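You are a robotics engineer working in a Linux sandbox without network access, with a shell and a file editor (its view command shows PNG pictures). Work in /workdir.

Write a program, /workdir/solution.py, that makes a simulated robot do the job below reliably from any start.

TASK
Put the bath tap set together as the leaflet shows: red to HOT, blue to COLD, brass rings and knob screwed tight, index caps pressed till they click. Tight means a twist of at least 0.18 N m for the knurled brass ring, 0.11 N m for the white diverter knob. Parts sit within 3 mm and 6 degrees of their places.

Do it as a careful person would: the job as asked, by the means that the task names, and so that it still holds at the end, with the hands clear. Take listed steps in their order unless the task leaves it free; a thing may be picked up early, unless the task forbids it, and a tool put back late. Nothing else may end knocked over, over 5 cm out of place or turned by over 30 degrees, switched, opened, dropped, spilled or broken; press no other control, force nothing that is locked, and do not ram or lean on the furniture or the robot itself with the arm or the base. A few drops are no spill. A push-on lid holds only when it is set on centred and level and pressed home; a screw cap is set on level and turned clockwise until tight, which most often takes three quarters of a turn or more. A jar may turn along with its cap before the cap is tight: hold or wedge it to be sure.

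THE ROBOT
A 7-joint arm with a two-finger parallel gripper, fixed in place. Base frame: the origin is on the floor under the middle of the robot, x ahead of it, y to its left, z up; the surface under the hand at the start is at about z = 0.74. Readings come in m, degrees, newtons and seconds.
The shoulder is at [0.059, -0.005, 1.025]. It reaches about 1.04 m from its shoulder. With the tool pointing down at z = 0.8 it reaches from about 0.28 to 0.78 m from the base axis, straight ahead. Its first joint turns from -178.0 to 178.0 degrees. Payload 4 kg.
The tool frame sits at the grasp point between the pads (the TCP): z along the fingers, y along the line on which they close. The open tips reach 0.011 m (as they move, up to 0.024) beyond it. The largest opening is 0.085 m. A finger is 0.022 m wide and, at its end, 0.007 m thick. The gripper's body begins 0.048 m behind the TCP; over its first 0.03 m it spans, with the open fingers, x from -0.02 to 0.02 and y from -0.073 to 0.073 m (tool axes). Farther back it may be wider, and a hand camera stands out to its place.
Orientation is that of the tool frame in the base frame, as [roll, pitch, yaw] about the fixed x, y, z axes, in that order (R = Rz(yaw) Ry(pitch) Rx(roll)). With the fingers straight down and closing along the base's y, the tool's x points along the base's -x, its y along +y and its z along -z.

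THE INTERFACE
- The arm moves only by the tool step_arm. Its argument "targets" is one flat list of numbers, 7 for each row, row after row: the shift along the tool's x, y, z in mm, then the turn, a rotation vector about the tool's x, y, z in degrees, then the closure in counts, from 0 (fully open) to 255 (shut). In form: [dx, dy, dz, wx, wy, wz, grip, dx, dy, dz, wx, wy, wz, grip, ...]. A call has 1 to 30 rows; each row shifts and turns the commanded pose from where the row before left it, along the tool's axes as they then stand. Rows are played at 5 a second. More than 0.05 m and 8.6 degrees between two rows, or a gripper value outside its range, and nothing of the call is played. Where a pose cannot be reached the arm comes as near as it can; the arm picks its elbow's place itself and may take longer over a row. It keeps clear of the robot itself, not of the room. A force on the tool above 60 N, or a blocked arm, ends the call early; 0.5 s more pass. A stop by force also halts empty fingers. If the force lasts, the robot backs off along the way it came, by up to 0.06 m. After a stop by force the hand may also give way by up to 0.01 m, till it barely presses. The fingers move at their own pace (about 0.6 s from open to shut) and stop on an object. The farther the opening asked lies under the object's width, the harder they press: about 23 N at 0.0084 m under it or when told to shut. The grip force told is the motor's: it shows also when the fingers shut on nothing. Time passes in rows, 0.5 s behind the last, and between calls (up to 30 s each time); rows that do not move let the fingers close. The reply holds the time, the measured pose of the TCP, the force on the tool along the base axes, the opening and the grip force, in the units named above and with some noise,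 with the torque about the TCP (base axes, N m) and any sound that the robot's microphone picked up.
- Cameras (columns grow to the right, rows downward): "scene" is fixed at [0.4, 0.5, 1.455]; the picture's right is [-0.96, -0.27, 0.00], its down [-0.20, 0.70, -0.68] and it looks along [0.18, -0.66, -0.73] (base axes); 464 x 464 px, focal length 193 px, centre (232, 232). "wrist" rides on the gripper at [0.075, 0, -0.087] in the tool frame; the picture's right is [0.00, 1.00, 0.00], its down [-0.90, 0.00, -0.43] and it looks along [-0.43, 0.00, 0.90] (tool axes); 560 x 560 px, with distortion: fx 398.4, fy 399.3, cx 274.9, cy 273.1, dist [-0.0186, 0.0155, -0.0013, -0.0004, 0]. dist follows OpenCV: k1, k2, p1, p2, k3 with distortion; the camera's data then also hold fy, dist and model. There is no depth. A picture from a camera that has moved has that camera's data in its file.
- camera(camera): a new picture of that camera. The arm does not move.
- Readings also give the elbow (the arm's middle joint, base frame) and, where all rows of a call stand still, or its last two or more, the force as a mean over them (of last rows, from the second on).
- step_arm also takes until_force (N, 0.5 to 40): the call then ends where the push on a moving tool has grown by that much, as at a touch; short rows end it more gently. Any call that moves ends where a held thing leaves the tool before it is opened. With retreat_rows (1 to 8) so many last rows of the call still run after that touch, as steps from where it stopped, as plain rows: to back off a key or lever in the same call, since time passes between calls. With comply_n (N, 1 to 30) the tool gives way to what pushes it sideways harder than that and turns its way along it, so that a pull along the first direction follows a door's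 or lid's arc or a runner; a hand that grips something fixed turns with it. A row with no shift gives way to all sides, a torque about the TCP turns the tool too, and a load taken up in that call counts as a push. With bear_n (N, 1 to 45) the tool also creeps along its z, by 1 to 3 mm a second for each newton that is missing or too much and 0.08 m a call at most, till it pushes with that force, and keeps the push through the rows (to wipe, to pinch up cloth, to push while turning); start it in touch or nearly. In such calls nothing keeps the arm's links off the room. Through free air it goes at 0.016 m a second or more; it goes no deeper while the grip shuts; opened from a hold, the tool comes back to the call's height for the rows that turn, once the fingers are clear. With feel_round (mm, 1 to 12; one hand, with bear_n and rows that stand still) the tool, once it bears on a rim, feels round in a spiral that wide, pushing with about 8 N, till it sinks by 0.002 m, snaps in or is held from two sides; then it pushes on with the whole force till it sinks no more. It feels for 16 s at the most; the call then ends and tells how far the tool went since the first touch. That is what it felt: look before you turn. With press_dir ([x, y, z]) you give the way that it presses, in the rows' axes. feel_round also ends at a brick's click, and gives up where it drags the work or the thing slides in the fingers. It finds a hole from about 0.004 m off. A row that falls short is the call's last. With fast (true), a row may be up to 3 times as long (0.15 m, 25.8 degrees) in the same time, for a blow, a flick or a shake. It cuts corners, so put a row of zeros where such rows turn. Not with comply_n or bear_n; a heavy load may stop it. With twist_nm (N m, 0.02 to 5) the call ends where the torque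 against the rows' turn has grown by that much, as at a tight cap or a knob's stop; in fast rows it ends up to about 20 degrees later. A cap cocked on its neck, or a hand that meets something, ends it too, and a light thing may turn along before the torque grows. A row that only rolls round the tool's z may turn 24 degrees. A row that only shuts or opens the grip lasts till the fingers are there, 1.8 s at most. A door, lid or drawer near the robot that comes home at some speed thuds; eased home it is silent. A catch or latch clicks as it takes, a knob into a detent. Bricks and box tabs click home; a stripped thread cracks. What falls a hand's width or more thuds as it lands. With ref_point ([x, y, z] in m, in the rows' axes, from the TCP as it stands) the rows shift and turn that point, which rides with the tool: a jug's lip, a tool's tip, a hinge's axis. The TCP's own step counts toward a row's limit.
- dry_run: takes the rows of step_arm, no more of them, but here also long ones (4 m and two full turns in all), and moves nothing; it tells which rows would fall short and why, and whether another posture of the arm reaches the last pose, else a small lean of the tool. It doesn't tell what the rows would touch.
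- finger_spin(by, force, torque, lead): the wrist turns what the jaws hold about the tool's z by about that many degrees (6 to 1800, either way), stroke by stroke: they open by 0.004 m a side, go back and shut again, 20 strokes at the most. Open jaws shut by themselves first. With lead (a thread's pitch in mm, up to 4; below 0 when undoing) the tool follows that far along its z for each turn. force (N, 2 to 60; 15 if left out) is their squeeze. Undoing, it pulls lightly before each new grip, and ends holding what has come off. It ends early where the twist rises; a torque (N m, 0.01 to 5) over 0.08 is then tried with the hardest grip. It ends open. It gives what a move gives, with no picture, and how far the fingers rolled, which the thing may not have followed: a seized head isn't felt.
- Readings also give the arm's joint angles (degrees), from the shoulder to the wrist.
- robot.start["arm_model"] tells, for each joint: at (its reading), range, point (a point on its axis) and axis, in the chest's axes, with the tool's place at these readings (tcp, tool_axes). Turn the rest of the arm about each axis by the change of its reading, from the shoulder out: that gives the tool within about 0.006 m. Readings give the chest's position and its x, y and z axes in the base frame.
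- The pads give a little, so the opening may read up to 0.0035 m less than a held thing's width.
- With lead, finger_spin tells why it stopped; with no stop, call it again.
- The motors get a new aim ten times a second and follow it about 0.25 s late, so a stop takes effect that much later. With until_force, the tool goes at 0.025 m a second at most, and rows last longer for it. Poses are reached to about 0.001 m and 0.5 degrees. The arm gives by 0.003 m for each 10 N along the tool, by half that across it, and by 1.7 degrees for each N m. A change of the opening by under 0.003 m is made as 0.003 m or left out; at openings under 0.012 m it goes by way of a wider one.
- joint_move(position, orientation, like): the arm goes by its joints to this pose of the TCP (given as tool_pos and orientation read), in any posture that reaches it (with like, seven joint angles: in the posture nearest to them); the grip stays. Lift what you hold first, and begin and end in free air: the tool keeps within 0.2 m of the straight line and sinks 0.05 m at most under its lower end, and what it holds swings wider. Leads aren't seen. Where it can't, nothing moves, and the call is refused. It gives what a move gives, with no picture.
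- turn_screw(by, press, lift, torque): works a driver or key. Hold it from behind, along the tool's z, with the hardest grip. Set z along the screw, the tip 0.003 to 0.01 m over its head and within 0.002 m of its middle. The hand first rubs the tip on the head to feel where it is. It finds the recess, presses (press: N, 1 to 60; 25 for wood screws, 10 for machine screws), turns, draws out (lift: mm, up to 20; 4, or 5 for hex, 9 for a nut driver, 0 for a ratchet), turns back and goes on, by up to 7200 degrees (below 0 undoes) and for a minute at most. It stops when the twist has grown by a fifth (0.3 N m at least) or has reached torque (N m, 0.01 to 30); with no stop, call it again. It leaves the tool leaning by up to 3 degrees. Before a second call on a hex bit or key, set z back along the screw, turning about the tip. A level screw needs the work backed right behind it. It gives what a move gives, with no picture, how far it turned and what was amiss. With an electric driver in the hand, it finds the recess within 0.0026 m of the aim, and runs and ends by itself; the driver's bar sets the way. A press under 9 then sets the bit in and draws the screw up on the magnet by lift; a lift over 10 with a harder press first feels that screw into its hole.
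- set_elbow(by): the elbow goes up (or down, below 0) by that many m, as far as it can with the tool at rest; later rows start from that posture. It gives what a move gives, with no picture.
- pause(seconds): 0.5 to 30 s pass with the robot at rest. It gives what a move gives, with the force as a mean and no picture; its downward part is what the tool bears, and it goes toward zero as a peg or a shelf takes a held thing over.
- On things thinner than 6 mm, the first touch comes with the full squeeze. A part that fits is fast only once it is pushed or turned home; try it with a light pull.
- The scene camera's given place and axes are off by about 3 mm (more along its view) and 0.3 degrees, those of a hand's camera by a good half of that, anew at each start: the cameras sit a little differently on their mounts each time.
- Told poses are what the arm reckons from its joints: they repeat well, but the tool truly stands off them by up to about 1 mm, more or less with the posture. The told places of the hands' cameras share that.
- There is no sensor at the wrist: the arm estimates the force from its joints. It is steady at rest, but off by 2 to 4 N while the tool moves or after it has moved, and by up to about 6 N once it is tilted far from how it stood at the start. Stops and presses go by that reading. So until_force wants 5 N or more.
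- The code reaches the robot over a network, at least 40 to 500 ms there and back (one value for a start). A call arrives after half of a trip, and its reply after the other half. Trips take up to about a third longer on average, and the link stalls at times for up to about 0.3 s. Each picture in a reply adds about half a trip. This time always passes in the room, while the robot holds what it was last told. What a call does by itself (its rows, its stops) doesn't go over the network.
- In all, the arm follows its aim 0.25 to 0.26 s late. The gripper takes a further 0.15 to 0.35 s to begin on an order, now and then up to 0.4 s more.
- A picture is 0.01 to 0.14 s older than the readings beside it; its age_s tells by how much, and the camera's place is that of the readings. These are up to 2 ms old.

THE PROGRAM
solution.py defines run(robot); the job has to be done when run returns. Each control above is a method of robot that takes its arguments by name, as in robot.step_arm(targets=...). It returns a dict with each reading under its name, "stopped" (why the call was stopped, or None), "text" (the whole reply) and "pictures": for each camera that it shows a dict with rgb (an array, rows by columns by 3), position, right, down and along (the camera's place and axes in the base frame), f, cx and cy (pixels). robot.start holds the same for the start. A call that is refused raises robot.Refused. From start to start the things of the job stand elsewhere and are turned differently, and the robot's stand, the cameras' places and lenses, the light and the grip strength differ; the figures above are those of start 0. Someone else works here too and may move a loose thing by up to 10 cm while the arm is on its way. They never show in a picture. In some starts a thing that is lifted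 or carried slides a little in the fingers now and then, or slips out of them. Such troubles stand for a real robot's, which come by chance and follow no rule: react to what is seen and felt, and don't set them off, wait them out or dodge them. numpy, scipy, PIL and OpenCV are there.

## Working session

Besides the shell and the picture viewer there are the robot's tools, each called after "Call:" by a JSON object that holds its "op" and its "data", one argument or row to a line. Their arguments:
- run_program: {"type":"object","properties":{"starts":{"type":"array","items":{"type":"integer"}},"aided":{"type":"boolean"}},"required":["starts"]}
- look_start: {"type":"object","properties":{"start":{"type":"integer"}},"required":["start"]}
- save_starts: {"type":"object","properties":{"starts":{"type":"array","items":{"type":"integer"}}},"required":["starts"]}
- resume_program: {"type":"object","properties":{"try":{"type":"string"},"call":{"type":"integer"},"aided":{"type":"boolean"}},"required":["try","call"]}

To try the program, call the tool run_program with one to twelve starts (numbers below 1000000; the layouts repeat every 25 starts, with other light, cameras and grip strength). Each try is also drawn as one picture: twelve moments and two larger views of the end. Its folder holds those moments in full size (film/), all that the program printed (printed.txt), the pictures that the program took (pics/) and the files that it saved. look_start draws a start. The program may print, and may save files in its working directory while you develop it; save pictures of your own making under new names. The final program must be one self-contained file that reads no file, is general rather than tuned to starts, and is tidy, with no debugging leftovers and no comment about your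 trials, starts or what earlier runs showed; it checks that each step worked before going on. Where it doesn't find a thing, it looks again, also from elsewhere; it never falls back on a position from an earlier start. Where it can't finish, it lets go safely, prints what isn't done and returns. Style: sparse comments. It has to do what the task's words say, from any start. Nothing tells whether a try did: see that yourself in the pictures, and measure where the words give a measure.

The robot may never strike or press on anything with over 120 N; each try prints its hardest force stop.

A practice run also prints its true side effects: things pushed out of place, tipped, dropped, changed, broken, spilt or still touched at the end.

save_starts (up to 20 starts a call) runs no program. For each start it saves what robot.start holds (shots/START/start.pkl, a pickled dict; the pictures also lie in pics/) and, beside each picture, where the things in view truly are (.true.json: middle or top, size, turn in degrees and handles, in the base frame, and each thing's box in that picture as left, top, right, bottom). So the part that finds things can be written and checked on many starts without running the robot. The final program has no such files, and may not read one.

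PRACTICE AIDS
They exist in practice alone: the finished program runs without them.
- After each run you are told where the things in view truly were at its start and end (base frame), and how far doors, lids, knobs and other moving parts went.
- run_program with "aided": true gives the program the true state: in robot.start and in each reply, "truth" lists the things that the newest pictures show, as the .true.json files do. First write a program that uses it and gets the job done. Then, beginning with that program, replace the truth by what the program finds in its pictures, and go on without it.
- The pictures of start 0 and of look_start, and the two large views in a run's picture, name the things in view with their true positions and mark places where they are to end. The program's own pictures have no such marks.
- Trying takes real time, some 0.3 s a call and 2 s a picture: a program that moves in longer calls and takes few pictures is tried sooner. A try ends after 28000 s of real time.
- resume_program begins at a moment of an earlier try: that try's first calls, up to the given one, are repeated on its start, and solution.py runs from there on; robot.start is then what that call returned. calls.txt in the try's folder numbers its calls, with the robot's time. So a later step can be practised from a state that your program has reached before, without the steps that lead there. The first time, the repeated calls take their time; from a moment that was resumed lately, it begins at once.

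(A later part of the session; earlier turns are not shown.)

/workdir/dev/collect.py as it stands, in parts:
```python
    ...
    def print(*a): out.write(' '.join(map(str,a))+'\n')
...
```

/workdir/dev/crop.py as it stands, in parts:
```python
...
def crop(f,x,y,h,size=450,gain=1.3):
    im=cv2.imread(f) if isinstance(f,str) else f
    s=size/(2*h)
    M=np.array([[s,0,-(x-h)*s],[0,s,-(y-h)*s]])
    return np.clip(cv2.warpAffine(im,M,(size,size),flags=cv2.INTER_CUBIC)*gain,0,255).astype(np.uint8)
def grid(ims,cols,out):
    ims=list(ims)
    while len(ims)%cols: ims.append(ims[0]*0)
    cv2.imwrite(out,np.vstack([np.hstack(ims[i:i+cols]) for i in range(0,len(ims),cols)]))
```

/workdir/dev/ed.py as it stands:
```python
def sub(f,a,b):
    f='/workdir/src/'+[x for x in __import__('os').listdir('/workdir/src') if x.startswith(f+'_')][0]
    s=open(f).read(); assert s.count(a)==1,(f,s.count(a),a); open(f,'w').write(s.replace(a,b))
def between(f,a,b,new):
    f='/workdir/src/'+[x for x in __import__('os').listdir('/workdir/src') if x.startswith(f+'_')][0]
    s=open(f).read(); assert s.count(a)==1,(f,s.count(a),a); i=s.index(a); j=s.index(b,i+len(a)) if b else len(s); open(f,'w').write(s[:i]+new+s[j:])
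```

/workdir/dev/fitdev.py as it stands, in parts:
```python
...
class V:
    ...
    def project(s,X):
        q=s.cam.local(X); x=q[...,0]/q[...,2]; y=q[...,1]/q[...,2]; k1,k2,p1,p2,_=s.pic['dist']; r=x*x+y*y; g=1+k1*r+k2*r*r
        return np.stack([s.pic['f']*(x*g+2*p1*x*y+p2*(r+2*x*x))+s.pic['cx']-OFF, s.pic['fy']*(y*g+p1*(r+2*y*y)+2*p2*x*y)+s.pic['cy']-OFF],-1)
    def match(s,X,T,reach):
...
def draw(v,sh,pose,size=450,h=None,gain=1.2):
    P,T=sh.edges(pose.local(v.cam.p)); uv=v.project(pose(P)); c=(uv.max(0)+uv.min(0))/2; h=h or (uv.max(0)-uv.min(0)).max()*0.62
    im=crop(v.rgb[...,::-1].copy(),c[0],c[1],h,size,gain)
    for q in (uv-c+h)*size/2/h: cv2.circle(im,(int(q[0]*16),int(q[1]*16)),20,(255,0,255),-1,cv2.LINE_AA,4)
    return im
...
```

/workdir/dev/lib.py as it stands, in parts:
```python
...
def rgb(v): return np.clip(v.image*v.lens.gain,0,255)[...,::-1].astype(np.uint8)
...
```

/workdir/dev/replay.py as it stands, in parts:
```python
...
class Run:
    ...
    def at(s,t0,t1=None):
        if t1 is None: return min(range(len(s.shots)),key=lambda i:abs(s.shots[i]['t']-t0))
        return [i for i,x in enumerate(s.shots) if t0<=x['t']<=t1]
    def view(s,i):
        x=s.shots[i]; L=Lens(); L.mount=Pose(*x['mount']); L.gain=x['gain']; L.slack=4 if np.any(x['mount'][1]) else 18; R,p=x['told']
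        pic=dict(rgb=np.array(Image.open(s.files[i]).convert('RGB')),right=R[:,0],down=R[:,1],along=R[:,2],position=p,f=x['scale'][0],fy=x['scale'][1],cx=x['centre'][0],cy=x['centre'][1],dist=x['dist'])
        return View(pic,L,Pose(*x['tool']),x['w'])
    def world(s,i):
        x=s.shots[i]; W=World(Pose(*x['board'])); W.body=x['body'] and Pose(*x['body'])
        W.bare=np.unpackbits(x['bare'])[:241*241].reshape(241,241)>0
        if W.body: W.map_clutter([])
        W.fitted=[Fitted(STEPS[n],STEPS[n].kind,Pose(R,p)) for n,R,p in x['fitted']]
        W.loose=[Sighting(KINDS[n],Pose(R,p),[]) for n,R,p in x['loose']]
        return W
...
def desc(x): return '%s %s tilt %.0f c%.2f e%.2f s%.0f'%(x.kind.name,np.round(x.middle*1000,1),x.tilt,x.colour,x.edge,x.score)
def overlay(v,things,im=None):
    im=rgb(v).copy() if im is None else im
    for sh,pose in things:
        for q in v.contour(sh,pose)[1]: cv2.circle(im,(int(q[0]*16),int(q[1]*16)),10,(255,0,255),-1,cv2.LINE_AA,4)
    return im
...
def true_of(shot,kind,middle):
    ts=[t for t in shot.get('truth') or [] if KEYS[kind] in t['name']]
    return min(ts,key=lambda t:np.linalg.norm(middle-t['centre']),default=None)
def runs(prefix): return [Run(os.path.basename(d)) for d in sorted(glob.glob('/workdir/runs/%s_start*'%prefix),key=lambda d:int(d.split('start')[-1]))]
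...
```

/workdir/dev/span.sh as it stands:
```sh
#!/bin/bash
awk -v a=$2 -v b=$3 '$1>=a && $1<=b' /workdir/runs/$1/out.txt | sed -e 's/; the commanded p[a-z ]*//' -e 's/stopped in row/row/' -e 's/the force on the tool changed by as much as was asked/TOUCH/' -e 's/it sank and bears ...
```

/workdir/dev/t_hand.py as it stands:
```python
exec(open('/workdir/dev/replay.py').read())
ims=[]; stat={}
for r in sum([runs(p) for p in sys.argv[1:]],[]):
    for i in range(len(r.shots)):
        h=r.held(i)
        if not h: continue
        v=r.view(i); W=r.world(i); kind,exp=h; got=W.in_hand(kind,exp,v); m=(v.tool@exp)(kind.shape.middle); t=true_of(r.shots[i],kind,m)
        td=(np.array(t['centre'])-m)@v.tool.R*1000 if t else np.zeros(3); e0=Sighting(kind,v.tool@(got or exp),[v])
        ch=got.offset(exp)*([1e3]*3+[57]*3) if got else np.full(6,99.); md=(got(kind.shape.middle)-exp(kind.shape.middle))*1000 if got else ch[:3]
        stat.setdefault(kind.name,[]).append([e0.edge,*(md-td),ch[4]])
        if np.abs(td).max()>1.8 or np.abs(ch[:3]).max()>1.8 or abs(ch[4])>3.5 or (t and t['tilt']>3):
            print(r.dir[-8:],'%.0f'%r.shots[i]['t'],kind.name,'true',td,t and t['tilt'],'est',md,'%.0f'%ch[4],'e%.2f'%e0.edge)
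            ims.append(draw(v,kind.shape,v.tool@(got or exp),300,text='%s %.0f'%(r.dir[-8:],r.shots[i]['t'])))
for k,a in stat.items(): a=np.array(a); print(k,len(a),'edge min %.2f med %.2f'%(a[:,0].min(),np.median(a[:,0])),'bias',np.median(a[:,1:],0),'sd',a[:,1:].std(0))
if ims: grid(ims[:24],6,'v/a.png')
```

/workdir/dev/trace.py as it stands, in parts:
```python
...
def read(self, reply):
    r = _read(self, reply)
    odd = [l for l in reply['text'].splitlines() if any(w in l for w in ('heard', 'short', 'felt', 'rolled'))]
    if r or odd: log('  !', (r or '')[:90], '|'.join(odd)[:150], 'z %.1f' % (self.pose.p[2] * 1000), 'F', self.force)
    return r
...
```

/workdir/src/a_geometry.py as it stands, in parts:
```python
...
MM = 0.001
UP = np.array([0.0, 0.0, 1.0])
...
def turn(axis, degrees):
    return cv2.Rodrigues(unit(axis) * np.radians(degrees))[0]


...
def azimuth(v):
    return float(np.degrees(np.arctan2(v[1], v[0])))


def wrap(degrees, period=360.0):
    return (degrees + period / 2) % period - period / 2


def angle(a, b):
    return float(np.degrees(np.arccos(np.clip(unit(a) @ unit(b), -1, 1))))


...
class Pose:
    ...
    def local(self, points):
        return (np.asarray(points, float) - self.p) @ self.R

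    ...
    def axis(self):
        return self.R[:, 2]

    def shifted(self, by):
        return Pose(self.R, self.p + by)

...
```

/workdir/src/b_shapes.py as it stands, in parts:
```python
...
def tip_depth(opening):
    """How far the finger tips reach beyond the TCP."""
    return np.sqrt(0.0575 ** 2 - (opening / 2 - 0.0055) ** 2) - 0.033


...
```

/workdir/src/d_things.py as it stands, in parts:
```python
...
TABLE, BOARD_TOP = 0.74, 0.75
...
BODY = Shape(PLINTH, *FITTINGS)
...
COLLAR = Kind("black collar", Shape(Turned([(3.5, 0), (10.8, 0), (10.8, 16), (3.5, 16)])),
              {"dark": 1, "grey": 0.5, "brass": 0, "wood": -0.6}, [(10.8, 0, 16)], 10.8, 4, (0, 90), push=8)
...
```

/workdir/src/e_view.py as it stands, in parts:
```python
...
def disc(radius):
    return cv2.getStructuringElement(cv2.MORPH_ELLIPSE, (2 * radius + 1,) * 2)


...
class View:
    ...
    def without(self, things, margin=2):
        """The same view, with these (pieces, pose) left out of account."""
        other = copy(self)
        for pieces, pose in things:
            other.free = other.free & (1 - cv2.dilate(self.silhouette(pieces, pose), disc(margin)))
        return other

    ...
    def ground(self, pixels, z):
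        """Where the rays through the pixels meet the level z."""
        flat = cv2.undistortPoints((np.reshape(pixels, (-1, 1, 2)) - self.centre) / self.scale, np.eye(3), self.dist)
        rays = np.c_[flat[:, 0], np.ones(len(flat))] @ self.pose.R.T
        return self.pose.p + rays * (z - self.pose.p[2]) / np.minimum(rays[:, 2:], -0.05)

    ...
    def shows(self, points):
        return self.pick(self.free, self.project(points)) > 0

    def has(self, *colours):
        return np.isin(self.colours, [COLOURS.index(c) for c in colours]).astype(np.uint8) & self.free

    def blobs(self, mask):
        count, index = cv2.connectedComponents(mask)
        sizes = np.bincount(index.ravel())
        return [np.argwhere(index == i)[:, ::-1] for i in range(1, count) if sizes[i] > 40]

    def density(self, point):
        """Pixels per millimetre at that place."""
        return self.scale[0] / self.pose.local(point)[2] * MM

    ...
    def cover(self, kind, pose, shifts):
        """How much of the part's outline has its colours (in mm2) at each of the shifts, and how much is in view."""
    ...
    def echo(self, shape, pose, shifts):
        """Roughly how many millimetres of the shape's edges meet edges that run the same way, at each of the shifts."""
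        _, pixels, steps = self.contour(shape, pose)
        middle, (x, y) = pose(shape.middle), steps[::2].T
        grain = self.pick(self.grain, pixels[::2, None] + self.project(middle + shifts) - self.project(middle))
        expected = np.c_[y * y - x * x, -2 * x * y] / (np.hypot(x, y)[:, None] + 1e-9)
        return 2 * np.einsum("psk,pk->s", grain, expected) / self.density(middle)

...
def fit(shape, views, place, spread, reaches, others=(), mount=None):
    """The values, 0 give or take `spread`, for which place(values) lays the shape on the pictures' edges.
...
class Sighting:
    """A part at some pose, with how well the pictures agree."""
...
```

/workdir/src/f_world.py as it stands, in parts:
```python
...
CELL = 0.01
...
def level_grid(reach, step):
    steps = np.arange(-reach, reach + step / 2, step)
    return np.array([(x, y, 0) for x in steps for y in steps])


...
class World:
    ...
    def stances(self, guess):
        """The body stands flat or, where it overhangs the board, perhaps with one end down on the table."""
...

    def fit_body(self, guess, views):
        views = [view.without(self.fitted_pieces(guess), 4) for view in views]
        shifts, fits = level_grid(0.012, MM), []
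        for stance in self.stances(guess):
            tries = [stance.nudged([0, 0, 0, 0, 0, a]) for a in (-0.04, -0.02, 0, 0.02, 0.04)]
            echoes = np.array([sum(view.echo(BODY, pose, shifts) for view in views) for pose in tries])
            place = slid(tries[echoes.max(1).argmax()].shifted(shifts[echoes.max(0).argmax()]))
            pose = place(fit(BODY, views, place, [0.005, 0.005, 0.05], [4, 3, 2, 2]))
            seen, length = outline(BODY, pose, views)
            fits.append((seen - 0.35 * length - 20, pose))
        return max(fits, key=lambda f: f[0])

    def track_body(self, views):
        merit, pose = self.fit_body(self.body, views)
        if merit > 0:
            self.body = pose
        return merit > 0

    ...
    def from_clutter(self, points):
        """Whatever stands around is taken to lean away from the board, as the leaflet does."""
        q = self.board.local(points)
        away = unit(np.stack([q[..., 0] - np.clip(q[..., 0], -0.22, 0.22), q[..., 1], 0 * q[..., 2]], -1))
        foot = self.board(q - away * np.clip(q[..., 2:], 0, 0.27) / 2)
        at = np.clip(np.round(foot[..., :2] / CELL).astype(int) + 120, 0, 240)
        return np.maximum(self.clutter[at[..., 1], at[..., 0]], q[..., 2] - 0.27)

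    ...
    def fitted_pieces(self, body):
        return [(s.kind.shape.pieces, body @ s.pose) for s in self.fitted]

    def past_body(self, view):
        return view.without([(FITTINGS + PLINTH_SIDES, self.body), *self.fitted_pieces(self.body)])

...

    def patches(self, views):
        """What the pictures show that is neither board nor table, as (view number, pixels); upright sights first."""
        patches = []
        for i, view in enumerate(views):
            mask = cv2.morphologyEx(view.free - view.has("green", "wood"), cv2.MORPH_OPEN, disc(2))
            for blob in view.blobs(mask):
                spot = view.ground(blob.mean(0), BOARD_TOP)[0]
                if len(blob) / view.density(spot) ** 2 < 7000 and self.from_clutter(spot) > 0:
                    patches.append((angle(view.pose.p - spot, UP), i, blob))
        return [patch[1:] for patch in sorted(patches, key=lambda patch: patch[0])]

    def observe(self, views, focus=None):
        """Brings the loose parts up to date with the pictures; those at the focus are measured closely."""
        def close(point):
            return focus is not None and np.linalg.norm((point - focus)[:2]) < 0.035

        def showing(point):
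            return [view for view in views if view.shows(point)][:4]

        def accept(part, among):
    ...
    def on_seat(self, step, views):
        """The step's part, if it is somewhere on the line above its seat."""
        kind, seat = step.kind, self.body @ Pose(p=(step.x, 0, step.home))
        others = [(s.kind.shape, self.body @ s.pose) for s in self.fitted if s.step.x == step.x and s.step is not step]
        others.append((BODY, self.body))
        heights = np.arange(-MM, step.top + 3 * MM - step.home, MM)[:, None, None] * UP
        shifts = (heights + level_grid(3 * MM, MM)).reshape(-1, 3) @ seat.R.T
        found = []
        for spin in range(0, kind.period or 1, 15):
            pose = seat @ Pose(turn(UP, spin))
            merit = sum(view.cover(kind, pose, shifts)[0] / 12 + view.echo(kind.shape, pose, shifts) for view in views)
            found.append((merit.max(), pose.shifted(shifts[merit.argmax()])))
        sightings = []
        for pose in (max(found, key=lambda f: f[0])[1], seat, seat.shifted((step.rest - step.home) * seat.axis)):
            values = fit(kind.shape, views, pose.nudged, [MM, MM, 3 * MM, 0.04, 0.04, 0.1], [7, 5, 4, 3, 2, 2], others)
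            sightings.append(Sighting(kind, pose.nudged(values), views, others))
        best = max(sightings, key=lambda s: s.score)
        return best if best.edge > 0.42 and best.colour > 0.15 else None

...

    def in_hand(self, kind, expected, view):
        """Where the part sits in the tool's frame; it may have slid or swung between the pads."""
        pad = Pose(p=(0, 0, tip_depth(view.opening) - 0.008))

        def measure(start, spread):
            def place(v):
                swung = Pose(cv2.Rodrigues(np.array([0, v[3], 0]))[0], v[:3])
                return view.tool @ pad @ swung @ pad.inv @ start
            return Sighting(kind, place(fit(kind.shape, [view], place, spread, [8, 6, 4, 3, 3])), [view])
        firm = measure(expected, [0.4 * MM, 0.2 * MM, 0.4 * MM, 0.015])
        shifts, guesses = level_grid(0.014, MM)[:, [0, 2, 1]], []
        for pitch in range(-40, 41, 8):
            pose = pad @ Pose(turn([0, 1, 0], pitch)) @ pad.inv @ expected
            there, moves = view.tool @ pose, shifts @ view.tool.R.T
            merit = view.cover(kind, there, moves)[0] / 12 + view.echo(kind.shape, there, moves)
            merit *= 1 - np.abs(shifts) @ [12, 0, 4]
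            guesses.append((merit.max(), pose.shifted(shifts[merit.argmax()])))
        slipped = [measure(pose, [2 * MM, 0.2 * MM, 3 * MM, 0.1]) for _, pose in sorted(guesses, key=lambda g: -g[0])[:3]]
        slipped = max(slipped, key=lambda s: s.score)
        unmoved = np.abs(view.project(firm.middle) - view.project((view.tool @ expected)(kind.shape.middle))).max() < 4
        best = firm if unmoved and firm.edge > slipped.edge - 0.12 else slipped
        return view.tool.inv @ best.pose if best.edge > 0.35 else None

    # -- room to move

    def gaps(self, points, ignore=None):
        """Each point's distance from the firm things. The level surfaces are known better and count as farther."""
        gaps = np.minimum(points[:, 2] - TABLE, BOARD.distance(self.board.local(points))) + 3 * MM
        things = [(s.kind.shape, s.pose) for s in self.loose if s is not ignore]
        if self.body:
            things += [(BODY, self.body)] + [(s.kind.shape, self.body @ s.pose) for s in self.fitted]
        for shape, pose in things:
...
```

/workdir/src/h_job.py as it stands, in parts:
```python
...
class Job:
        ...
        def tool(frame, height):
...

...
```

```bash
cd /workdir && dev/span.sh 018_start9 1024 1110; echo; dev/span.sh 018_start5 1214 1360 | grep -v find_body; echo; grep -n "60 N\|above" runs/018_start2/out.txt | head -3; dev/span.sh 018_start3 993 1260 | grep -v -e guide -e ' None$'
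```

```text
1024.8 on_seat cross handle [634.2 41.9 865.7] tilt 1 c0.85 e0.58 
1024.8 check [-75.6 -0.5 103.7] t0.6 y0.4 TRUE d [-0.2 0.1 -0.7] tilt 0 yaw -88.0
1024.8 >fit_part cross handle (COLD)
1030.1 locate cross handle [700.2 268.9 762.0] tilt 0 c0.68 e0.70 TRUE d [0.8 0.1 -0.0] tilt 0 yaw 135.0
1030.1 plan c0.2 pitch 0 tip 12.0 lean 0 tilt 0
1039.8 grasp True w 58.1 miss [-0.0 -0.1 -0.1]
1044.2 in_hand [-0.1 0.0 0.0 0.0 -1.4 0.0] TRUE d [0.7 0.0 -0.2] tilt 0 yaw 91.0
1044.2 guide [486.5 38.2 745.3] t6.1 y-178.4 tip [1.5 1.1]
1049.7 ! row 2: TOUCH914.0 F [0.6 -1.9 1.2]
1056.2 ! row 4: SANK889.3 F [0.4 -1.3 0.9]
1057.9 ! row 5: TOUCH883.5 F [-1.0 -2.8 1.6]
1078.0 lower True foot [21.7 2.8 101.0] rest 103.0 F [0.1 0.3 6.7]
1085.4 on_seat None 
1092.0 on_seat None 
1092.0 check None 
1092.0 >search cross handle
1095.3 find_body True [559.2 39.6 750.0] t0.0 y-178.5
1101.2 locate cross handle [401.0 37.5 752.0] tilt 180 c0.54 e0.57 
1101.2 None
1101.2 None
1108.5 end cpu 82

1214.2 check [-74.9 0.2 127.2] t2.1 y-0.2 TRUE d [-0.0 0.1 0.6] tilt 0 yaw 157.0
1214.2 >fit_part blue index cap (COLD)
1222.2 locate blue index cap [137.5 -693.2 756.1] tilt 0 c0.92 e0.72 TRUE d [-0.5 0.2 -0.1] tilt 0 yaw -151.0
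1222.2 plan c1.1 pitch 10 tip 1.8 lean 10 tilt 0
1234.6 grasp True w 20.8 miss [0.3 0.2 -0.0]
1238.2 ! row 9: the held thing left the tool: thud z 922.5 F [-1.1 0.3 1.1]
1239.7 travel False miss [-51.5 -25.4 -5.6 0.1 0.3 7.8] j [-57.1 45.1 17.3 63.6 -13.4 63.2 5.4]
1244.5 on_seat None 
1252.0 on_seat None 
1252.0 check None TRUE d [103.0 -44.3 -137.2] tilt 0 yaw 121.0
1257.9 >search blue index cap
1346.0 unwind None [1.6 28.4 -0.1 63.3 -1.9 87.8 0.8]
1347.2 travel False miss [-0.3 -5.8 -0.4 1.6 -0.6 -1.4] j [1.9 28.3 0.0 63.5 -1.6 87.5 0.4]
1354.3 end cpu 111

166:1196.9      ! stopped in row 16: the force on the tool passed its limit at 60 N (the readings are from a  z 775.6 F [-0.6 -0.8  0.1]
 993.0 check [74.8 -0.0 103.6] t1.2 y-0.2 TRUE d [0.1 -0.3 -0.6] tilt 0 yaw 6.0
 993.0 >fit_part red index cap (HOT)
 998.1 locate red index cap [416.3 489.5 750.4] tilt 90 c0.91 e0.85 TRUE d [-0.3 0.5 -0.4] tilt 90 yaw -89.0
 998.1 plan c6.0 pitch 60 tip 3.5 lean 30 tilt 24
1010.7 grasp True w 20.4 miss [0.6 -0.1 -0.6]
1011.8 >put_down [478.5 455.0 755.1] t23.8 y137.2
1027.0 locate red index cap [477.9 455.0 756.1] tilt 180 c0.91 e0.68 TRUE d [0.1 -0.0 -0.1] tilt 0 yaw 32.0
1027.0 plan c20.9 pitch 130 tip 2.7 lean 50 tilt 90
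1039.9 grasp True w 20.4 miss [-0.3 0.1 -0.4]
1040.7 >put_down [474.2 453.1 761.4] t90.0 y131.5
1060.8 locate red index cap [479.8 449.8 760.5] tilt 89 c0.96 e0.68 TRUE d [0.2 0.2 0.5] tilt 90 yaw -88.0
1060.8 plan c5.4 pitch 60 tip 3.5 lean 29 tilt 24
1071.9 grasp True w 20.7 miss [0.0 0.3 0.0]
1073.0 >put_down [478.5 455.0 755.1] t23.8 y137.2
1088.3 locate red index cap [476.9 455.7 756.2] tilt 0 c0.92 e0.78 TRUE d [0.1 0.3 -0.2] tilt 0 yaw 8.0
1088.3 plan c0.7 pitch 0 tip 1.8 lean 0 tilt 0
1097.5 grasp True w 20.7 miss [-0.2 0.0 -0.2]
1101.2 in_hand [0.1 0.1 0.0 -0.0 0.4 0.0] TRUE d [0.1 1.0 0.1] tilt 1 yaw 9.0
1107.1 ! row 4: TOUCH: snap z 903.1 F [0.7 -1.5 0.2]
1107.1 lower True foot [0.6 -0.1 127.3] rest 128.0 F [0.7 -1.5 0.2]
1113.1 check [-75.2 0.1 128.5] t3.2 y-0.1 TRUE d [0.8 0.4 -0.6] tilt 0 yaw 9.0
1113.1 >fit_part blue index cap (COLD)
1120.0 locate blue index cap [510.3 24.0 756.2] tilt 0 c0.94 e0.82 TRUE d [0.7 -0.0 -0.2] tilt 0 yaw -85.0
1120.0 plan c0.6 pitch 0 tip 1.8 lean 0 tilt 0
1122.1 still_shows False TRUE d [39.7 -49.0 -0.2] tilt 0 yaw -87.0
1122.1 grasp False w 32.5 miss [-0.2 0.6 45.9]
1130.0 locate blue index cap [549.0 -25.2 756.1] tilt 180 c0.95 e0.66 TRUE d [1.0 0.2 -0.1] tilt 0 yaw -87.0
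1130.0 plan c20.7 pitch 130 tip 2.7 lean 50 tilt 90
1142.6 grasp True w 20.7 miss [0.1 0.2 0.9]
1143.4 >put_down [561.9 13.6 761.4] t90.0 y71.2
1163.0 locate blue index cap [562.6 7.6 760.4] tilt 90 c0.97 e0.76 TRUE d [0.4 0.4 0.6] tilt 90 yaw 46.0
1163.0 plan c4.1 pitch 40 tip -1.8 lean 50 tilt 24
1177.4 grasp True w 20.7 miss [0.3 0.0 0.3]
1178.4 >put_down [564.6 7.5 755.2] t23.8 y46.1
1193.9 locate blue index cap [563.2 6.5 756.1] tilt 180 c0.93 e0.70 TRUE d [0.8 -0.5 -0.1] tilt 0 yaw 39.0
1193.9 plan c20.6 pitch 130 tip 2.7 lean 50 tilt 90
1208.9 grasp True w 20.7 miss [0.0 -0.3 -0.1]
1209.7 >put_down [561.9 13.6 761.4] t90.0 y71.2
1228.7 locate blue index cap [564.5 8.4 760.4] tilt 90 c0.97 e0.76 TRUE d [0.5 -0.4 0.6] tilt 90 yaw -134.0
1228.7 plan c4.0 pitch 40 tip -1.8 lean 50 tilt 24
1241.2 grasp True w 20.4 miss [-0.2 0.2 0.2]
1242.0 >put_down [564.6 7.5 755.2] t23.8 y46.1
1258.1 locate blue index cap [561.8 5.5 756.2] tilt 0 c0.94 e0.84 TRUE d [1.2 -0.5 -0.2] tilt 0 yaw 151.0
1258.1 plan c0.6 pitch 0 tip 1.8 lean 0 tilt 0
```

```bash
cd /workdir && grep "guide" runs/018_start9/out.txt | sed 's/guide.*tip/tip/' | cut -c1-100; grep "guide" runs/018_start2/out.txt | sed 's/.*body//' | tr '\n' ' ' | cut -c1-500; cat > v/a.py <<'EOF'
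exec(open('/workdir/dev/replay.py').read())
r=Run('018_start9'); ims=[]; last=None
for i,s in enumerate(r.shots):
    t=[t for t in s['truth'] if 'body' in t['name']]
    if t and (t[0]['centre'],t[0]['tilt'])!=last: last=(t[0]['centre'],t[0]['tilt']); print('%.0f'%s['t'],last)
for i in r.at(1040,1102):
    v=r.view(i); W=r.world(min(i+1,len(r.shots)-1))
    ims.append(cv2.resize(overlay(v,[(s.kind.shape,s.pose) for s in W.loose]+[(BODY,W.body)]),(450,450),interpolation=cv2.INTER_AREA))
grid(ims,4,'v/a.png')
EOF
python3 v/a.py
```

```text
  67.5  tip [ 0.0 -0.0] body [557.9  39.0 750.0] t0.0 y-178.9
 105.1  tip [ 0.0 -0.0] body [557.9  39.3 750.0] t0.0 y-179.0
 147.1  tip [-0.3 -0.2] body [557.7  39.3 750.0] t0.0 y-178.9
 370.5  tip [ 1.1 -0.4] body [558.0  39.6 750.0] t0.0 y-178.7
 551.8  tip [-1.3 -0.0] body [558.2  39.4 750.0] t0.0 y-178.6
 612.6  tip [0.9 0.2] body [557.7  39.8 750.0] t0.0 y-178.5
 649.9  tip [0.0 0.0] body [557.8  39.6 750.0] t0.0 y-178.5
 778.1  tip [0.0 0.0] body [558.0  39.4 750.0] t0.0 y-178.5
1010.8  tip [ 0.0 -0.1] body [558.5  39.4 750.0] t0.0 y-178.5
1044.2  tip [1.5 1.1] body [559.7  39.6 751.4] t4.9 y-178.4
 [ 147.6 -434.4  750.0] t0.0 y82.0  [ 147.5 -434.4  750.0] t0.0 y81.9  [ 147.5 -434.5  750.0] t0.0 y82.0  [ 147.6 -434.6  750.0] t0.0 y82.0  [ 148.0 -434.4  750.0] t0.0 y81.9  [ 147.9 -434.6  750.0] t0.0 y81.8  [ 147.7 -434.7  750.0] t0.0 y81.9  [ 147.7 -434.4  750.0] t0.0 y81.9  [ 148.3 -434.3  750.0] t0.0 y81.5  [ 148.1 -434.3  750.0] t0.0 y81.5  [ 148.5 -434.2  750.0] t0.0 y81.4 
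11 ([0.557, 0.08, 0.802], 0)
317 ([0.558, 0.08, 0.802], 0)
526 ([0.557, 0.08, 0.802], 0)
629 ([0.558, 0.08, 0.802], 0)
```

View /workdir/v/a.png

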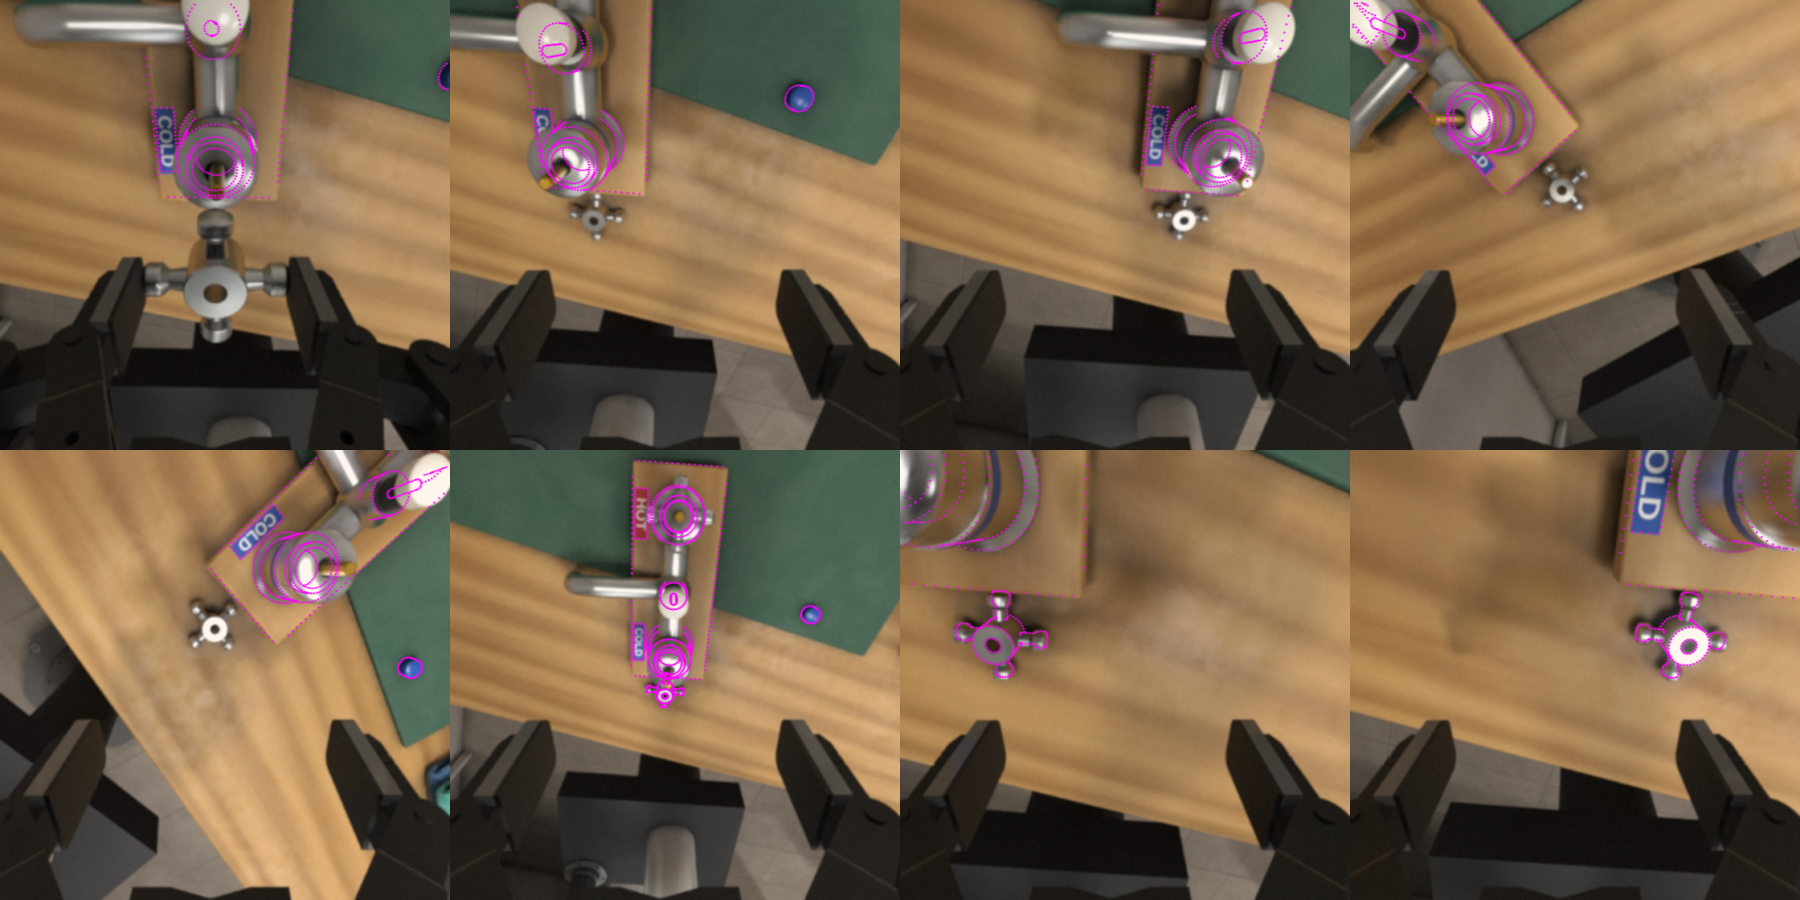

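```bash
cd /workdir && dev/span.sh 018_start2 1189 1200; cat > v/a.py <<'EOF'
exec(open('/workdir/dev/replay.py').read())
r=Run('018_start5'); ims=[]; P=np.array([0.489,-0.633,0.746])
for i in r.at(1240,1360):
    v=r.view(i); W=r.world(min(i+1,len(r.shots)-1))
    if v.shows(P) and len(ims)<6:
        print(i,'%.0f'%r.shots[i]['t'],W.from_clutter(P),W.past_body(v).shows(P))
        im=overlay(v,[(s.kind.shape,s.pose) for s in W.loose]); cv2.circle(im,tuple(int(x) for x in v.project(P)),25,(0,255,255),1); ims.append(cv2.resize(im,(450,450),interpolation=cv2.INTER_AREA))
grid(ims,3,'v/a.png')
EOF
python3 v/a.py
```

```text
1189.7 in_hand [0.7 0.1 -3.2 -0.0 6.9 -0.0] TRUE d [-0.3 0.0 -1.0] tilt 0 yaw -149.0
1189.7 >lay_aside
1189.7 >put_down [-2.4 -495.3 751.0] t0.0 y-97.2
1196.9 ! row 16: the force on the tool passed its limit at 60 N (the readings are from a z 775.6 F [-0.6 -0.8 0.1]
109 1252 0.019999999552965164 False
112 1261 0.019999999552965164 True
113 1264 0.019999999552965164 True
114 1266 0.019999999552965164 True
116 1275 0.019999999552965164 True
122 1302 0.019999999552965164 True
```

View /workdir/v/a.png

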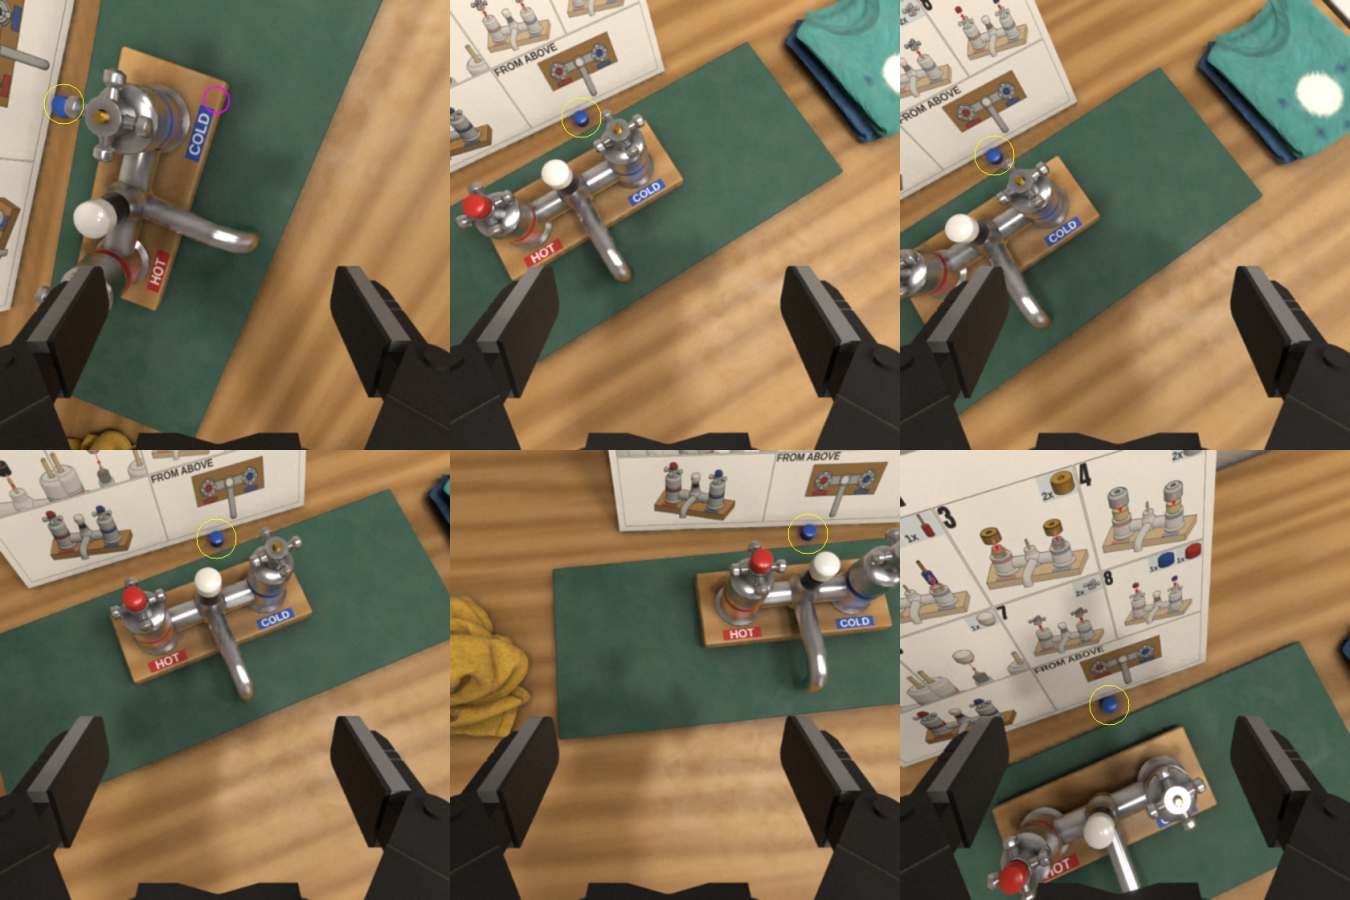

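```bash
cd /workdir && for s in 2 8; do dev/span.sh 018_start$s 1060 1300 | grep -A1 put_down | grep '!' | head -7; done; awk '$2>1188 && $2<1200' runs/018_start2/calls.txt; cat > v/a.py <<'EOF'
exec(open('/workdir/dev/replay.py').read())
r=Run('018_start5'); P=np.array([0.489,-0.633,0.746])
for i in (112,113,114):
    v=r.view(i); W=r.world(i); print([ (len(b),v.ground(b.mean(0),0.75)[0]*1000) for _,b in W.patches([W.past_body(v)])])
for s in (1,2,3,5,7,8,11):
  r=Run('018_start%d'%s); W=r.world(20)
  t=[t for x in r.shots for t in x['truth'] if 'leaflet' in t['name']][0]; print(t['size'],t['tilt'],W.board.local(t['centre'])*1000,wrap(t['yaw']-azimuth(W.board.R[:,0]),180))
print(t)
EOF
python3 v/a.py
```

```text
1081.3 ! row 10: TOUCH777.1 F [-0.1 1.9 1.8]
1108.5 ! row 9: TOUCH777.2 F [2.2 3.1 2.3]
1140.2 ! row 10: TOUCH777.2 F [0.0 1.0 1.4]
1167.3 ! row 10: TOUCH777.2 F [-0.8 2.0 1.8]
1196.9 ! row 16: the force on the tool passed its limit at 60 N (the readings are from a z 775.6 F [-0.6 -0.8 0.1]
1225.2 ! row 9: TOUCH777.3 F [-0.1 2.3 -0.6]
1253.2 ! row 4: TOUCH792.0 F [-1.3 0.8 1.6]
1213.7 ! row 10: TOUCH777.2 F [0.0 1.1 -0.2]
1244.8 ! row 11: TOUCH777.4 F [1.4 1.1 0.8]
1274.7 ! row 11: TOUCH776.8 F [1.3 1.3 -0.5]
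465 1189.7 s step_arm
466 1189.9 s camera
467 1193.2 s step_arm
468 1196.9 s step_arm
469 1198.0 s step_arm
470 1199.3 s step_arm
[]
[]
[]
[0.42, 0.193, 0.265] 0 [  21.3 -245.6  123.0] -1.3759570503178793
[0.42, 0.193, 0.265] 0 [  71.6 -258.5  123.0] 0.3428485666495362
[0.42, 0.193, 0.265] 0 [-108.0 -257.7  123.0] -6.25627951257718
[0.42, 0.193, 0.265] 0 [   8.9 -254.5  123.0] -3.6843918832232703
[0.42, 0.193, 0.265] 0 [  65.7 -272.8  123.0] -3.174363854782598
[0.42, 0.193, 0.265] 0 [  19.0 -274.9  123.0] -3.7978890218958554
[0.42, 0.193, 0.265] 0 [ -93.9 -269.6  123.0] -6.2427105695184935
{'name': 'tap leaflet', 'centre': [0.344, -0.814, 0.873], 'size': [0.42, 0.193, 0.265], 'yaw': -156.0, 'tilt': 0, 'foot_top_z': [0.74, 1.005]}
```

```bash
cd /workdir && python3 - <<'EOF'
exec(open('dev/ed.py').read())
between('f','    def patches(self','    def observe','''    def patches(self, views):
        """What the pictures show that is neither board nor table, as (view number, pixels); upright sights first."""
        patches = []
        for i, view in enumerate(views):
            mask = view.free - view.has("green", "wood")
            mask[mask > 0] = self.from_clutter(view.ground(np.argwhere(mask)[:, ::-1], TABLE)) > CELL
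            for blob in view.blobs(cv2.morphologyEx(mask, cv2.MORPH_OPEN, disc(2))):
                spot = view.ground(blob.mean(0), BOARD_TOP)[0]
                if len(blob) / view.density(spot) ** 2 < 7000:
                    patches.append((angle(view.pose.p - spot, UP), i, blob))
        return [patch[1:] for patch in sorted(patches, key=lambda patch: patch[0])]

''')
sub('e','''        flat = cv2.undistortPoints((np.reshape(pixels, (-1, 1, 2)) - self.centre) / self.scale, np.eye(3), self.dist)
        rays = np.c_[flat[:, 0], np.ones(len(flat))] @ self.pose.R.T
''','''        flat = (np.reshape(pixels, (-1, 2)) - self.centre) / self.scale
        r = (flat ** 2).sum(1, keepdims=True)
        rays = np.c_[flat / (1 + self.dist[0] * r + self.dist[1] * r ** 2), np.ones(len(flat))] @ self.pose.R.T
''')
between('f','    def in_hand(self','    # -- room','''    def in_hand(self, kind, expected, view):
        """Where the part sits in the tool's frame; it may have sagged, slid or swung between the pads."""
        pad = Pose(p=(0, 0, tip_depth(view.opening) - 0.008))
        down, snug = -UP @ view.tool.R, [0.4 * MM, 0.2 * MM, 0.4 * MM, 0.015]

        def measure(doubt, start, spread):
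            def place(v):
                swung = Pose(cv2.Rodrigues(np.array([0, v[3], 0]))[0], v[:3] + v[4] * down)
                return view.tool @ pad @ swung @ pad.inv @ start
            found = Sighting(kind, place(fit(kind.shape, [view], place, spread, [8, 6, 4, 3, 3])), [view])
            return found.edge - doubt, found
        options = [measure(0, expected, snug + [1e-6])]
        options += [measure(0.08, expected.shifted(sag * MM * down), snug + [2 * MM]) for sag in range(-6, 25, 3)]
        shifts, guesses = level_grid(0.018, MM)[:, [0, 2, 1]], []
        for pitch in range(-40, 41, 8):
            pose = pad @ Pose(turn([0, 1, 0], pitch)) @ pad.inv @ expected
            there, moves = view.tool @ pose, shifts @ view.tool.R.T
            merit = view.cover(kind, there, moves)[0] / 12 + view.echo(kind.shape, there, moves)
            merit *= 1 - np.abs(shifts) @ [12, 0, 4]
            guesses.append((merit.max(), pose.shifted(shifts[merit.argmax()])))
        options += [measure(0.17, pose, [2 * MM, 0.2 * MM, 3 * MM, 0.1, 1e-6])
                    for _, pose in sorted(guesses, key=lambda g: -g[0])[:3]]
        best = max(options, key=lambda option: option[0])[1]
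        return view.tool.inv @ best.pose if best.edge > 0.35 else None

''')
sub('f','''    def fit_body(self, guess, views):
        views = [view.without(self.fitted_pieces(guess), 4) for view in views]
        shifts, fits = level_grid(0.012, MM), []
        for stance in self.stances(guess):''','''    def fit_body(self, guess, views, as_it_stood=False):
        views = [view.without(self.fitted_pieces(guess), 4) for view in views]
        shifts, fits = level_grid(0.012, MM), []
        for stance in [guess] if as_it_stood else self.stances(guess):''')
sub('f','''            fits.append((seen - 0.35 * length - 20, pose))''','''            fits.append((seen - (0.35 if stance.axis[2] > 0.9999 else 0.38) * length - 20, pose))''')
sub('f','''        merit, pose = self.fit_body(self.body, views)
        if merit > 0:''','''        """One close picture can't tell the stances apart."""
        merit, pose = self.fit_body(self.body, views, len(views) == 1)
        if merit > 0:''')
sub('f','''        others.append((BODY, self.body))
''','''        others.append((BODY, self.body))
        views = [view.without([(shape.pieces, pose) for shape, pose in others if pose.p[2] > seat.p[2] + 0.015])
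                 for view in views]
''')
EOF
cat > dev/t_locate.py <<'EOF'
exec(open('/workdir/dev/replay.py').read())
import re
from multiprocessing import Pool
def one(name):
    r=Run(name); out=[]
    for l in open(r.dir+'/out.txt'):
        m=re.match(r'\s*([\d.]+)\s+locate (.*?) \[(.*?)\]',l)
        if not m or (ONLY and ONLY not in m[2]): continue
        i=r.at(float(m[1])); P=np.array(m[3].split(),float)/1000; kind=KINDS[m[2]]; W=r.world(i-1); vs=[r.view(i-1),r.view(i)]
        W.observe(vs,P); c=[s for s in W.loose if s.kind is kind and np.linalg.norm(s.middle-P)<0.025]; t=true_of(r.shots[i],kind,P)
        if t and np.linalg.norm(P-t['centre'])>0.03: t=None
        s=c[0] if c else None; err=np.linalg.norm(s.middle-t['centre'])*1000 if s and t else 0; dt=abs(s.tilt-t['tilt']) if s and t else 0
        if kind is COLLAR and s and t: dt=min(dt,abs(180-s.tilt-t['tilt']))
        bad=not s or err>2.2 or dt>6 or s.edge<0.55
        out.append((kind.name,s and s.edge,bad and '%s %s %s err %.1f dt %.0f'%(name,m[1],s and desc(s),err,dt),bad and [draw(v,kind.shape,s.pose if s else Pose(p=P),250,text=name[-7:]+' '+m[1]) for v in vs]))
    return out
ONLY=os.environ.get('ONLY')
with Pool(2) as p: res=sum(p.map(one,[os.path.basename(r.dir) for a in sys.argv[1:] for r in runs(a)]),[])
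for k in KINDS:
    e=[x[1] for x in res if x[0]==k and x[1]]
    if e: print(k,len(e),'edge %.2f %.2f'%(min(e),np.median(e)))
ims=[]
for x in res:
    if x[2]: print(x[2]); ims+=x[3]
if ims: grid(ims[:32],8,'v/a.png')
EOF
export OMP_NUM_THREADS=1; python3 dev/t_hand.py 018; time python3 dev/t_locate.py 018
```

```text
8_start2 158 brass ring true [-0.3 -0.4  2.5] 0 est [-0.3  0.2  1.2] -1 e0.78
8_start2 1190 blue index cap true [-0.2  0.4 -2.1] 0 est [-1.1 -0.0 -1.1] -1 e0.99
8_start7 64 red cartridge true [-7.4  0.4 15.9] 1 est [-5.0 -0.3 11.5] -0 e0.68
8_start7 119 red cartridge true [-5.7  0.2 10.8] 1 est [-1.9  0.1  2.7] -2 e0.72
8_start7 144 red cartridge true [-6.0  0.1 10.5] 1 est [0.0 0.1 0.2] -0 e0.68
8_start7 170 red cartridge true [-6.1  0.3 10.0] 1 est [-0.1 -0.1  0.1] -1 e0.56
red cartridge 13 edge min 0.56 med 0.77 bias [-0.3 -0.1 -0.6 -0.4] sd [2.5 0.4 3.9 0.6]
blue cartridge 9 edge min 0.75 med 0.87 bias [-0.3  0.1 -0.1 -0.5] sd [0.5 0.6 0.4 0.3]
brass ring 18 edge min 0.76 med 0.82 bias [-0.5 -0.2  0.4 -0.5] sd [0.4 0.5 0.6 0.5]
chrome shroud 18 edge min 0.79 med 0.83 bias [ 0.8 -0.1 -1.4 -0.5] sd [0.5 0.5 0.4 0.4]
black collar 9 edge min 0.75 med 0.83 bias [-0.6  0.0  0.5  0.8] sd [0.4 0.4 0.3 0.6]
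white knob 14 edge min 0.61 med 0.87 bias [-0.8  0.2  0.1 -0.2] sd [0.5 0.3 0.3 0.2]
cross handle 18 edge min 0.62 med 0.67 bias [-0.1  0.1 -0.2 -1.0] sd [0.4 0.5 0.4 0.5]
red index cap 20 edge min 0.87 med 0.97 bias [-0.5  0.3  0.4 -0.0] sd [0.5 0.4 0.4 0.1]
blue index cap 22 edge min 0.82 med 0.99 bias [-0.7 -0.2  0.6 -0.0] sd [0.3 0.3 0.3 0.2]
red cartridge 10 edge 0.60 0.82
blue cartridge 9 edge 0.69 0.79
brass ring 24 edge 0.56 0.68
chrome shroud 21 edge 0.56 0.67
black collar 9 edge 0.63 0.85
white knob 17 edge 0.74 0.90
cross handle 26 edge 0.57 0.69
red index cap 27 edge 0.65 0.80
blue index cap 32 edge 0.65 0.83
018_start1 1100.7 red index cap [507.5 412.2 756.1] tilt 180 c0.90 e0.67 s198 err 0.5 dt 180
018_start1 1124.2 red index cap [509.9 413.6 756.1] tilt 180 c0.91 e0.70 s207 err 0.4 dt 180
018_start1 1149.5 red index cap [508.7 413.0 756.1] tilt 180 c0.89 e0.67 s198 err 0.4 dt 180
018_start1 1178.1 red index cap [513.1 410.3 756.1] tilt 180 c0.90 e0.71 s208 err 0.4 dt 180
018_start1 1219.5 blue index cap [630.5 -11.5 756.1] tilt 180 c0.93 e0.67 s197 err 0.7 dt 180
018_start1 1242.5 blue index cap [582.6  43.1 756.1] tilt 180 c0.93 e0.65 s192 err 0.4 dt 180
018_start1 1270.0 blue index cap [585.5  45.8 756.1] tilt 180 c0.93 e0.66 s196 err 0.5 dt 180
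018_start3 1027.0 red index cap [477.9 455.0 756.1] tilt 180 c0.91 e0.68 s201 err 0.2 dt 180
018_start3 1088.3 red index cap [477.1 455.6 756.1] tilt 180 c0.91 e0.65 s192 err 0.5 dt 180
018_start3 1120.0 blue index cap [510.8  24.0 756.1] tilt 180 c0.93 e0.65 s194 err 0.2 dt 180
018_start3 1130.0 blue index cap [549.1 -25.2 756.1] tilt 180 c0.96 e0.67 s203 err 1.0 dt 180
018_start3 1193.9 blue index cap [563.2   6.5 756.1] tilt 180 c0.94 e0.70 s205 err 0.9 dt 180
018_start3 1258.1 blue index cap [562.3   5.5 756.1] tilt 180 c0.93 e0.67 s197 err 0.8 dt 180
018_start4 979.8 red index cap [557.5  78.6 756.1] tilt 180 c0.90 e0.67 s195 err 0.7 dt 180
018_start7 1429.5 blue index cap [591.1 -32.9 756.1] tilt 180 c0.92 e0.67 s196 err 0.2 dt 180
real	3m50.373s
user	6m48.251s
sys	0m0.580s
```

```bash
cd /workdir && cat > v/a.py <<'EOF'
exec(open('/workdir/dev/replay.py').read())
import re
ims=[]
for r in runs('018'):
    for l in open(r.dir+'/out.txt'):
        m=re.match(r'\s*([\d.]+)\s+locate (.*?) \[(.*?)\] tilt (\d+).*TRUE.*tilt (\d+)',l)
        if m and (int(m[5])>30 or (int(m[4])>30 and 'start3' in r.dir)):
            i=r.at(float(m[1])); P=np.array(m[3].split(),float)/1000; k=KINDS[m[2]]
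            for j in (i-1,i):
                v=r.view(j); c=v.project(P); im=crop(rgb(v),c[0],c[1],k.shape.size/MM*v.density(P)*1.25,180,1.3); cv2.putText(im,'%s %s/%s'%(r.dir[-2:],m[4],m[5]),(2,11),0,0.4,(0,255,255),1); ims.append(im)
grid(ims,10,'v/a.png')
EOF
python3 v/a.py
```

```text
(no output)
```

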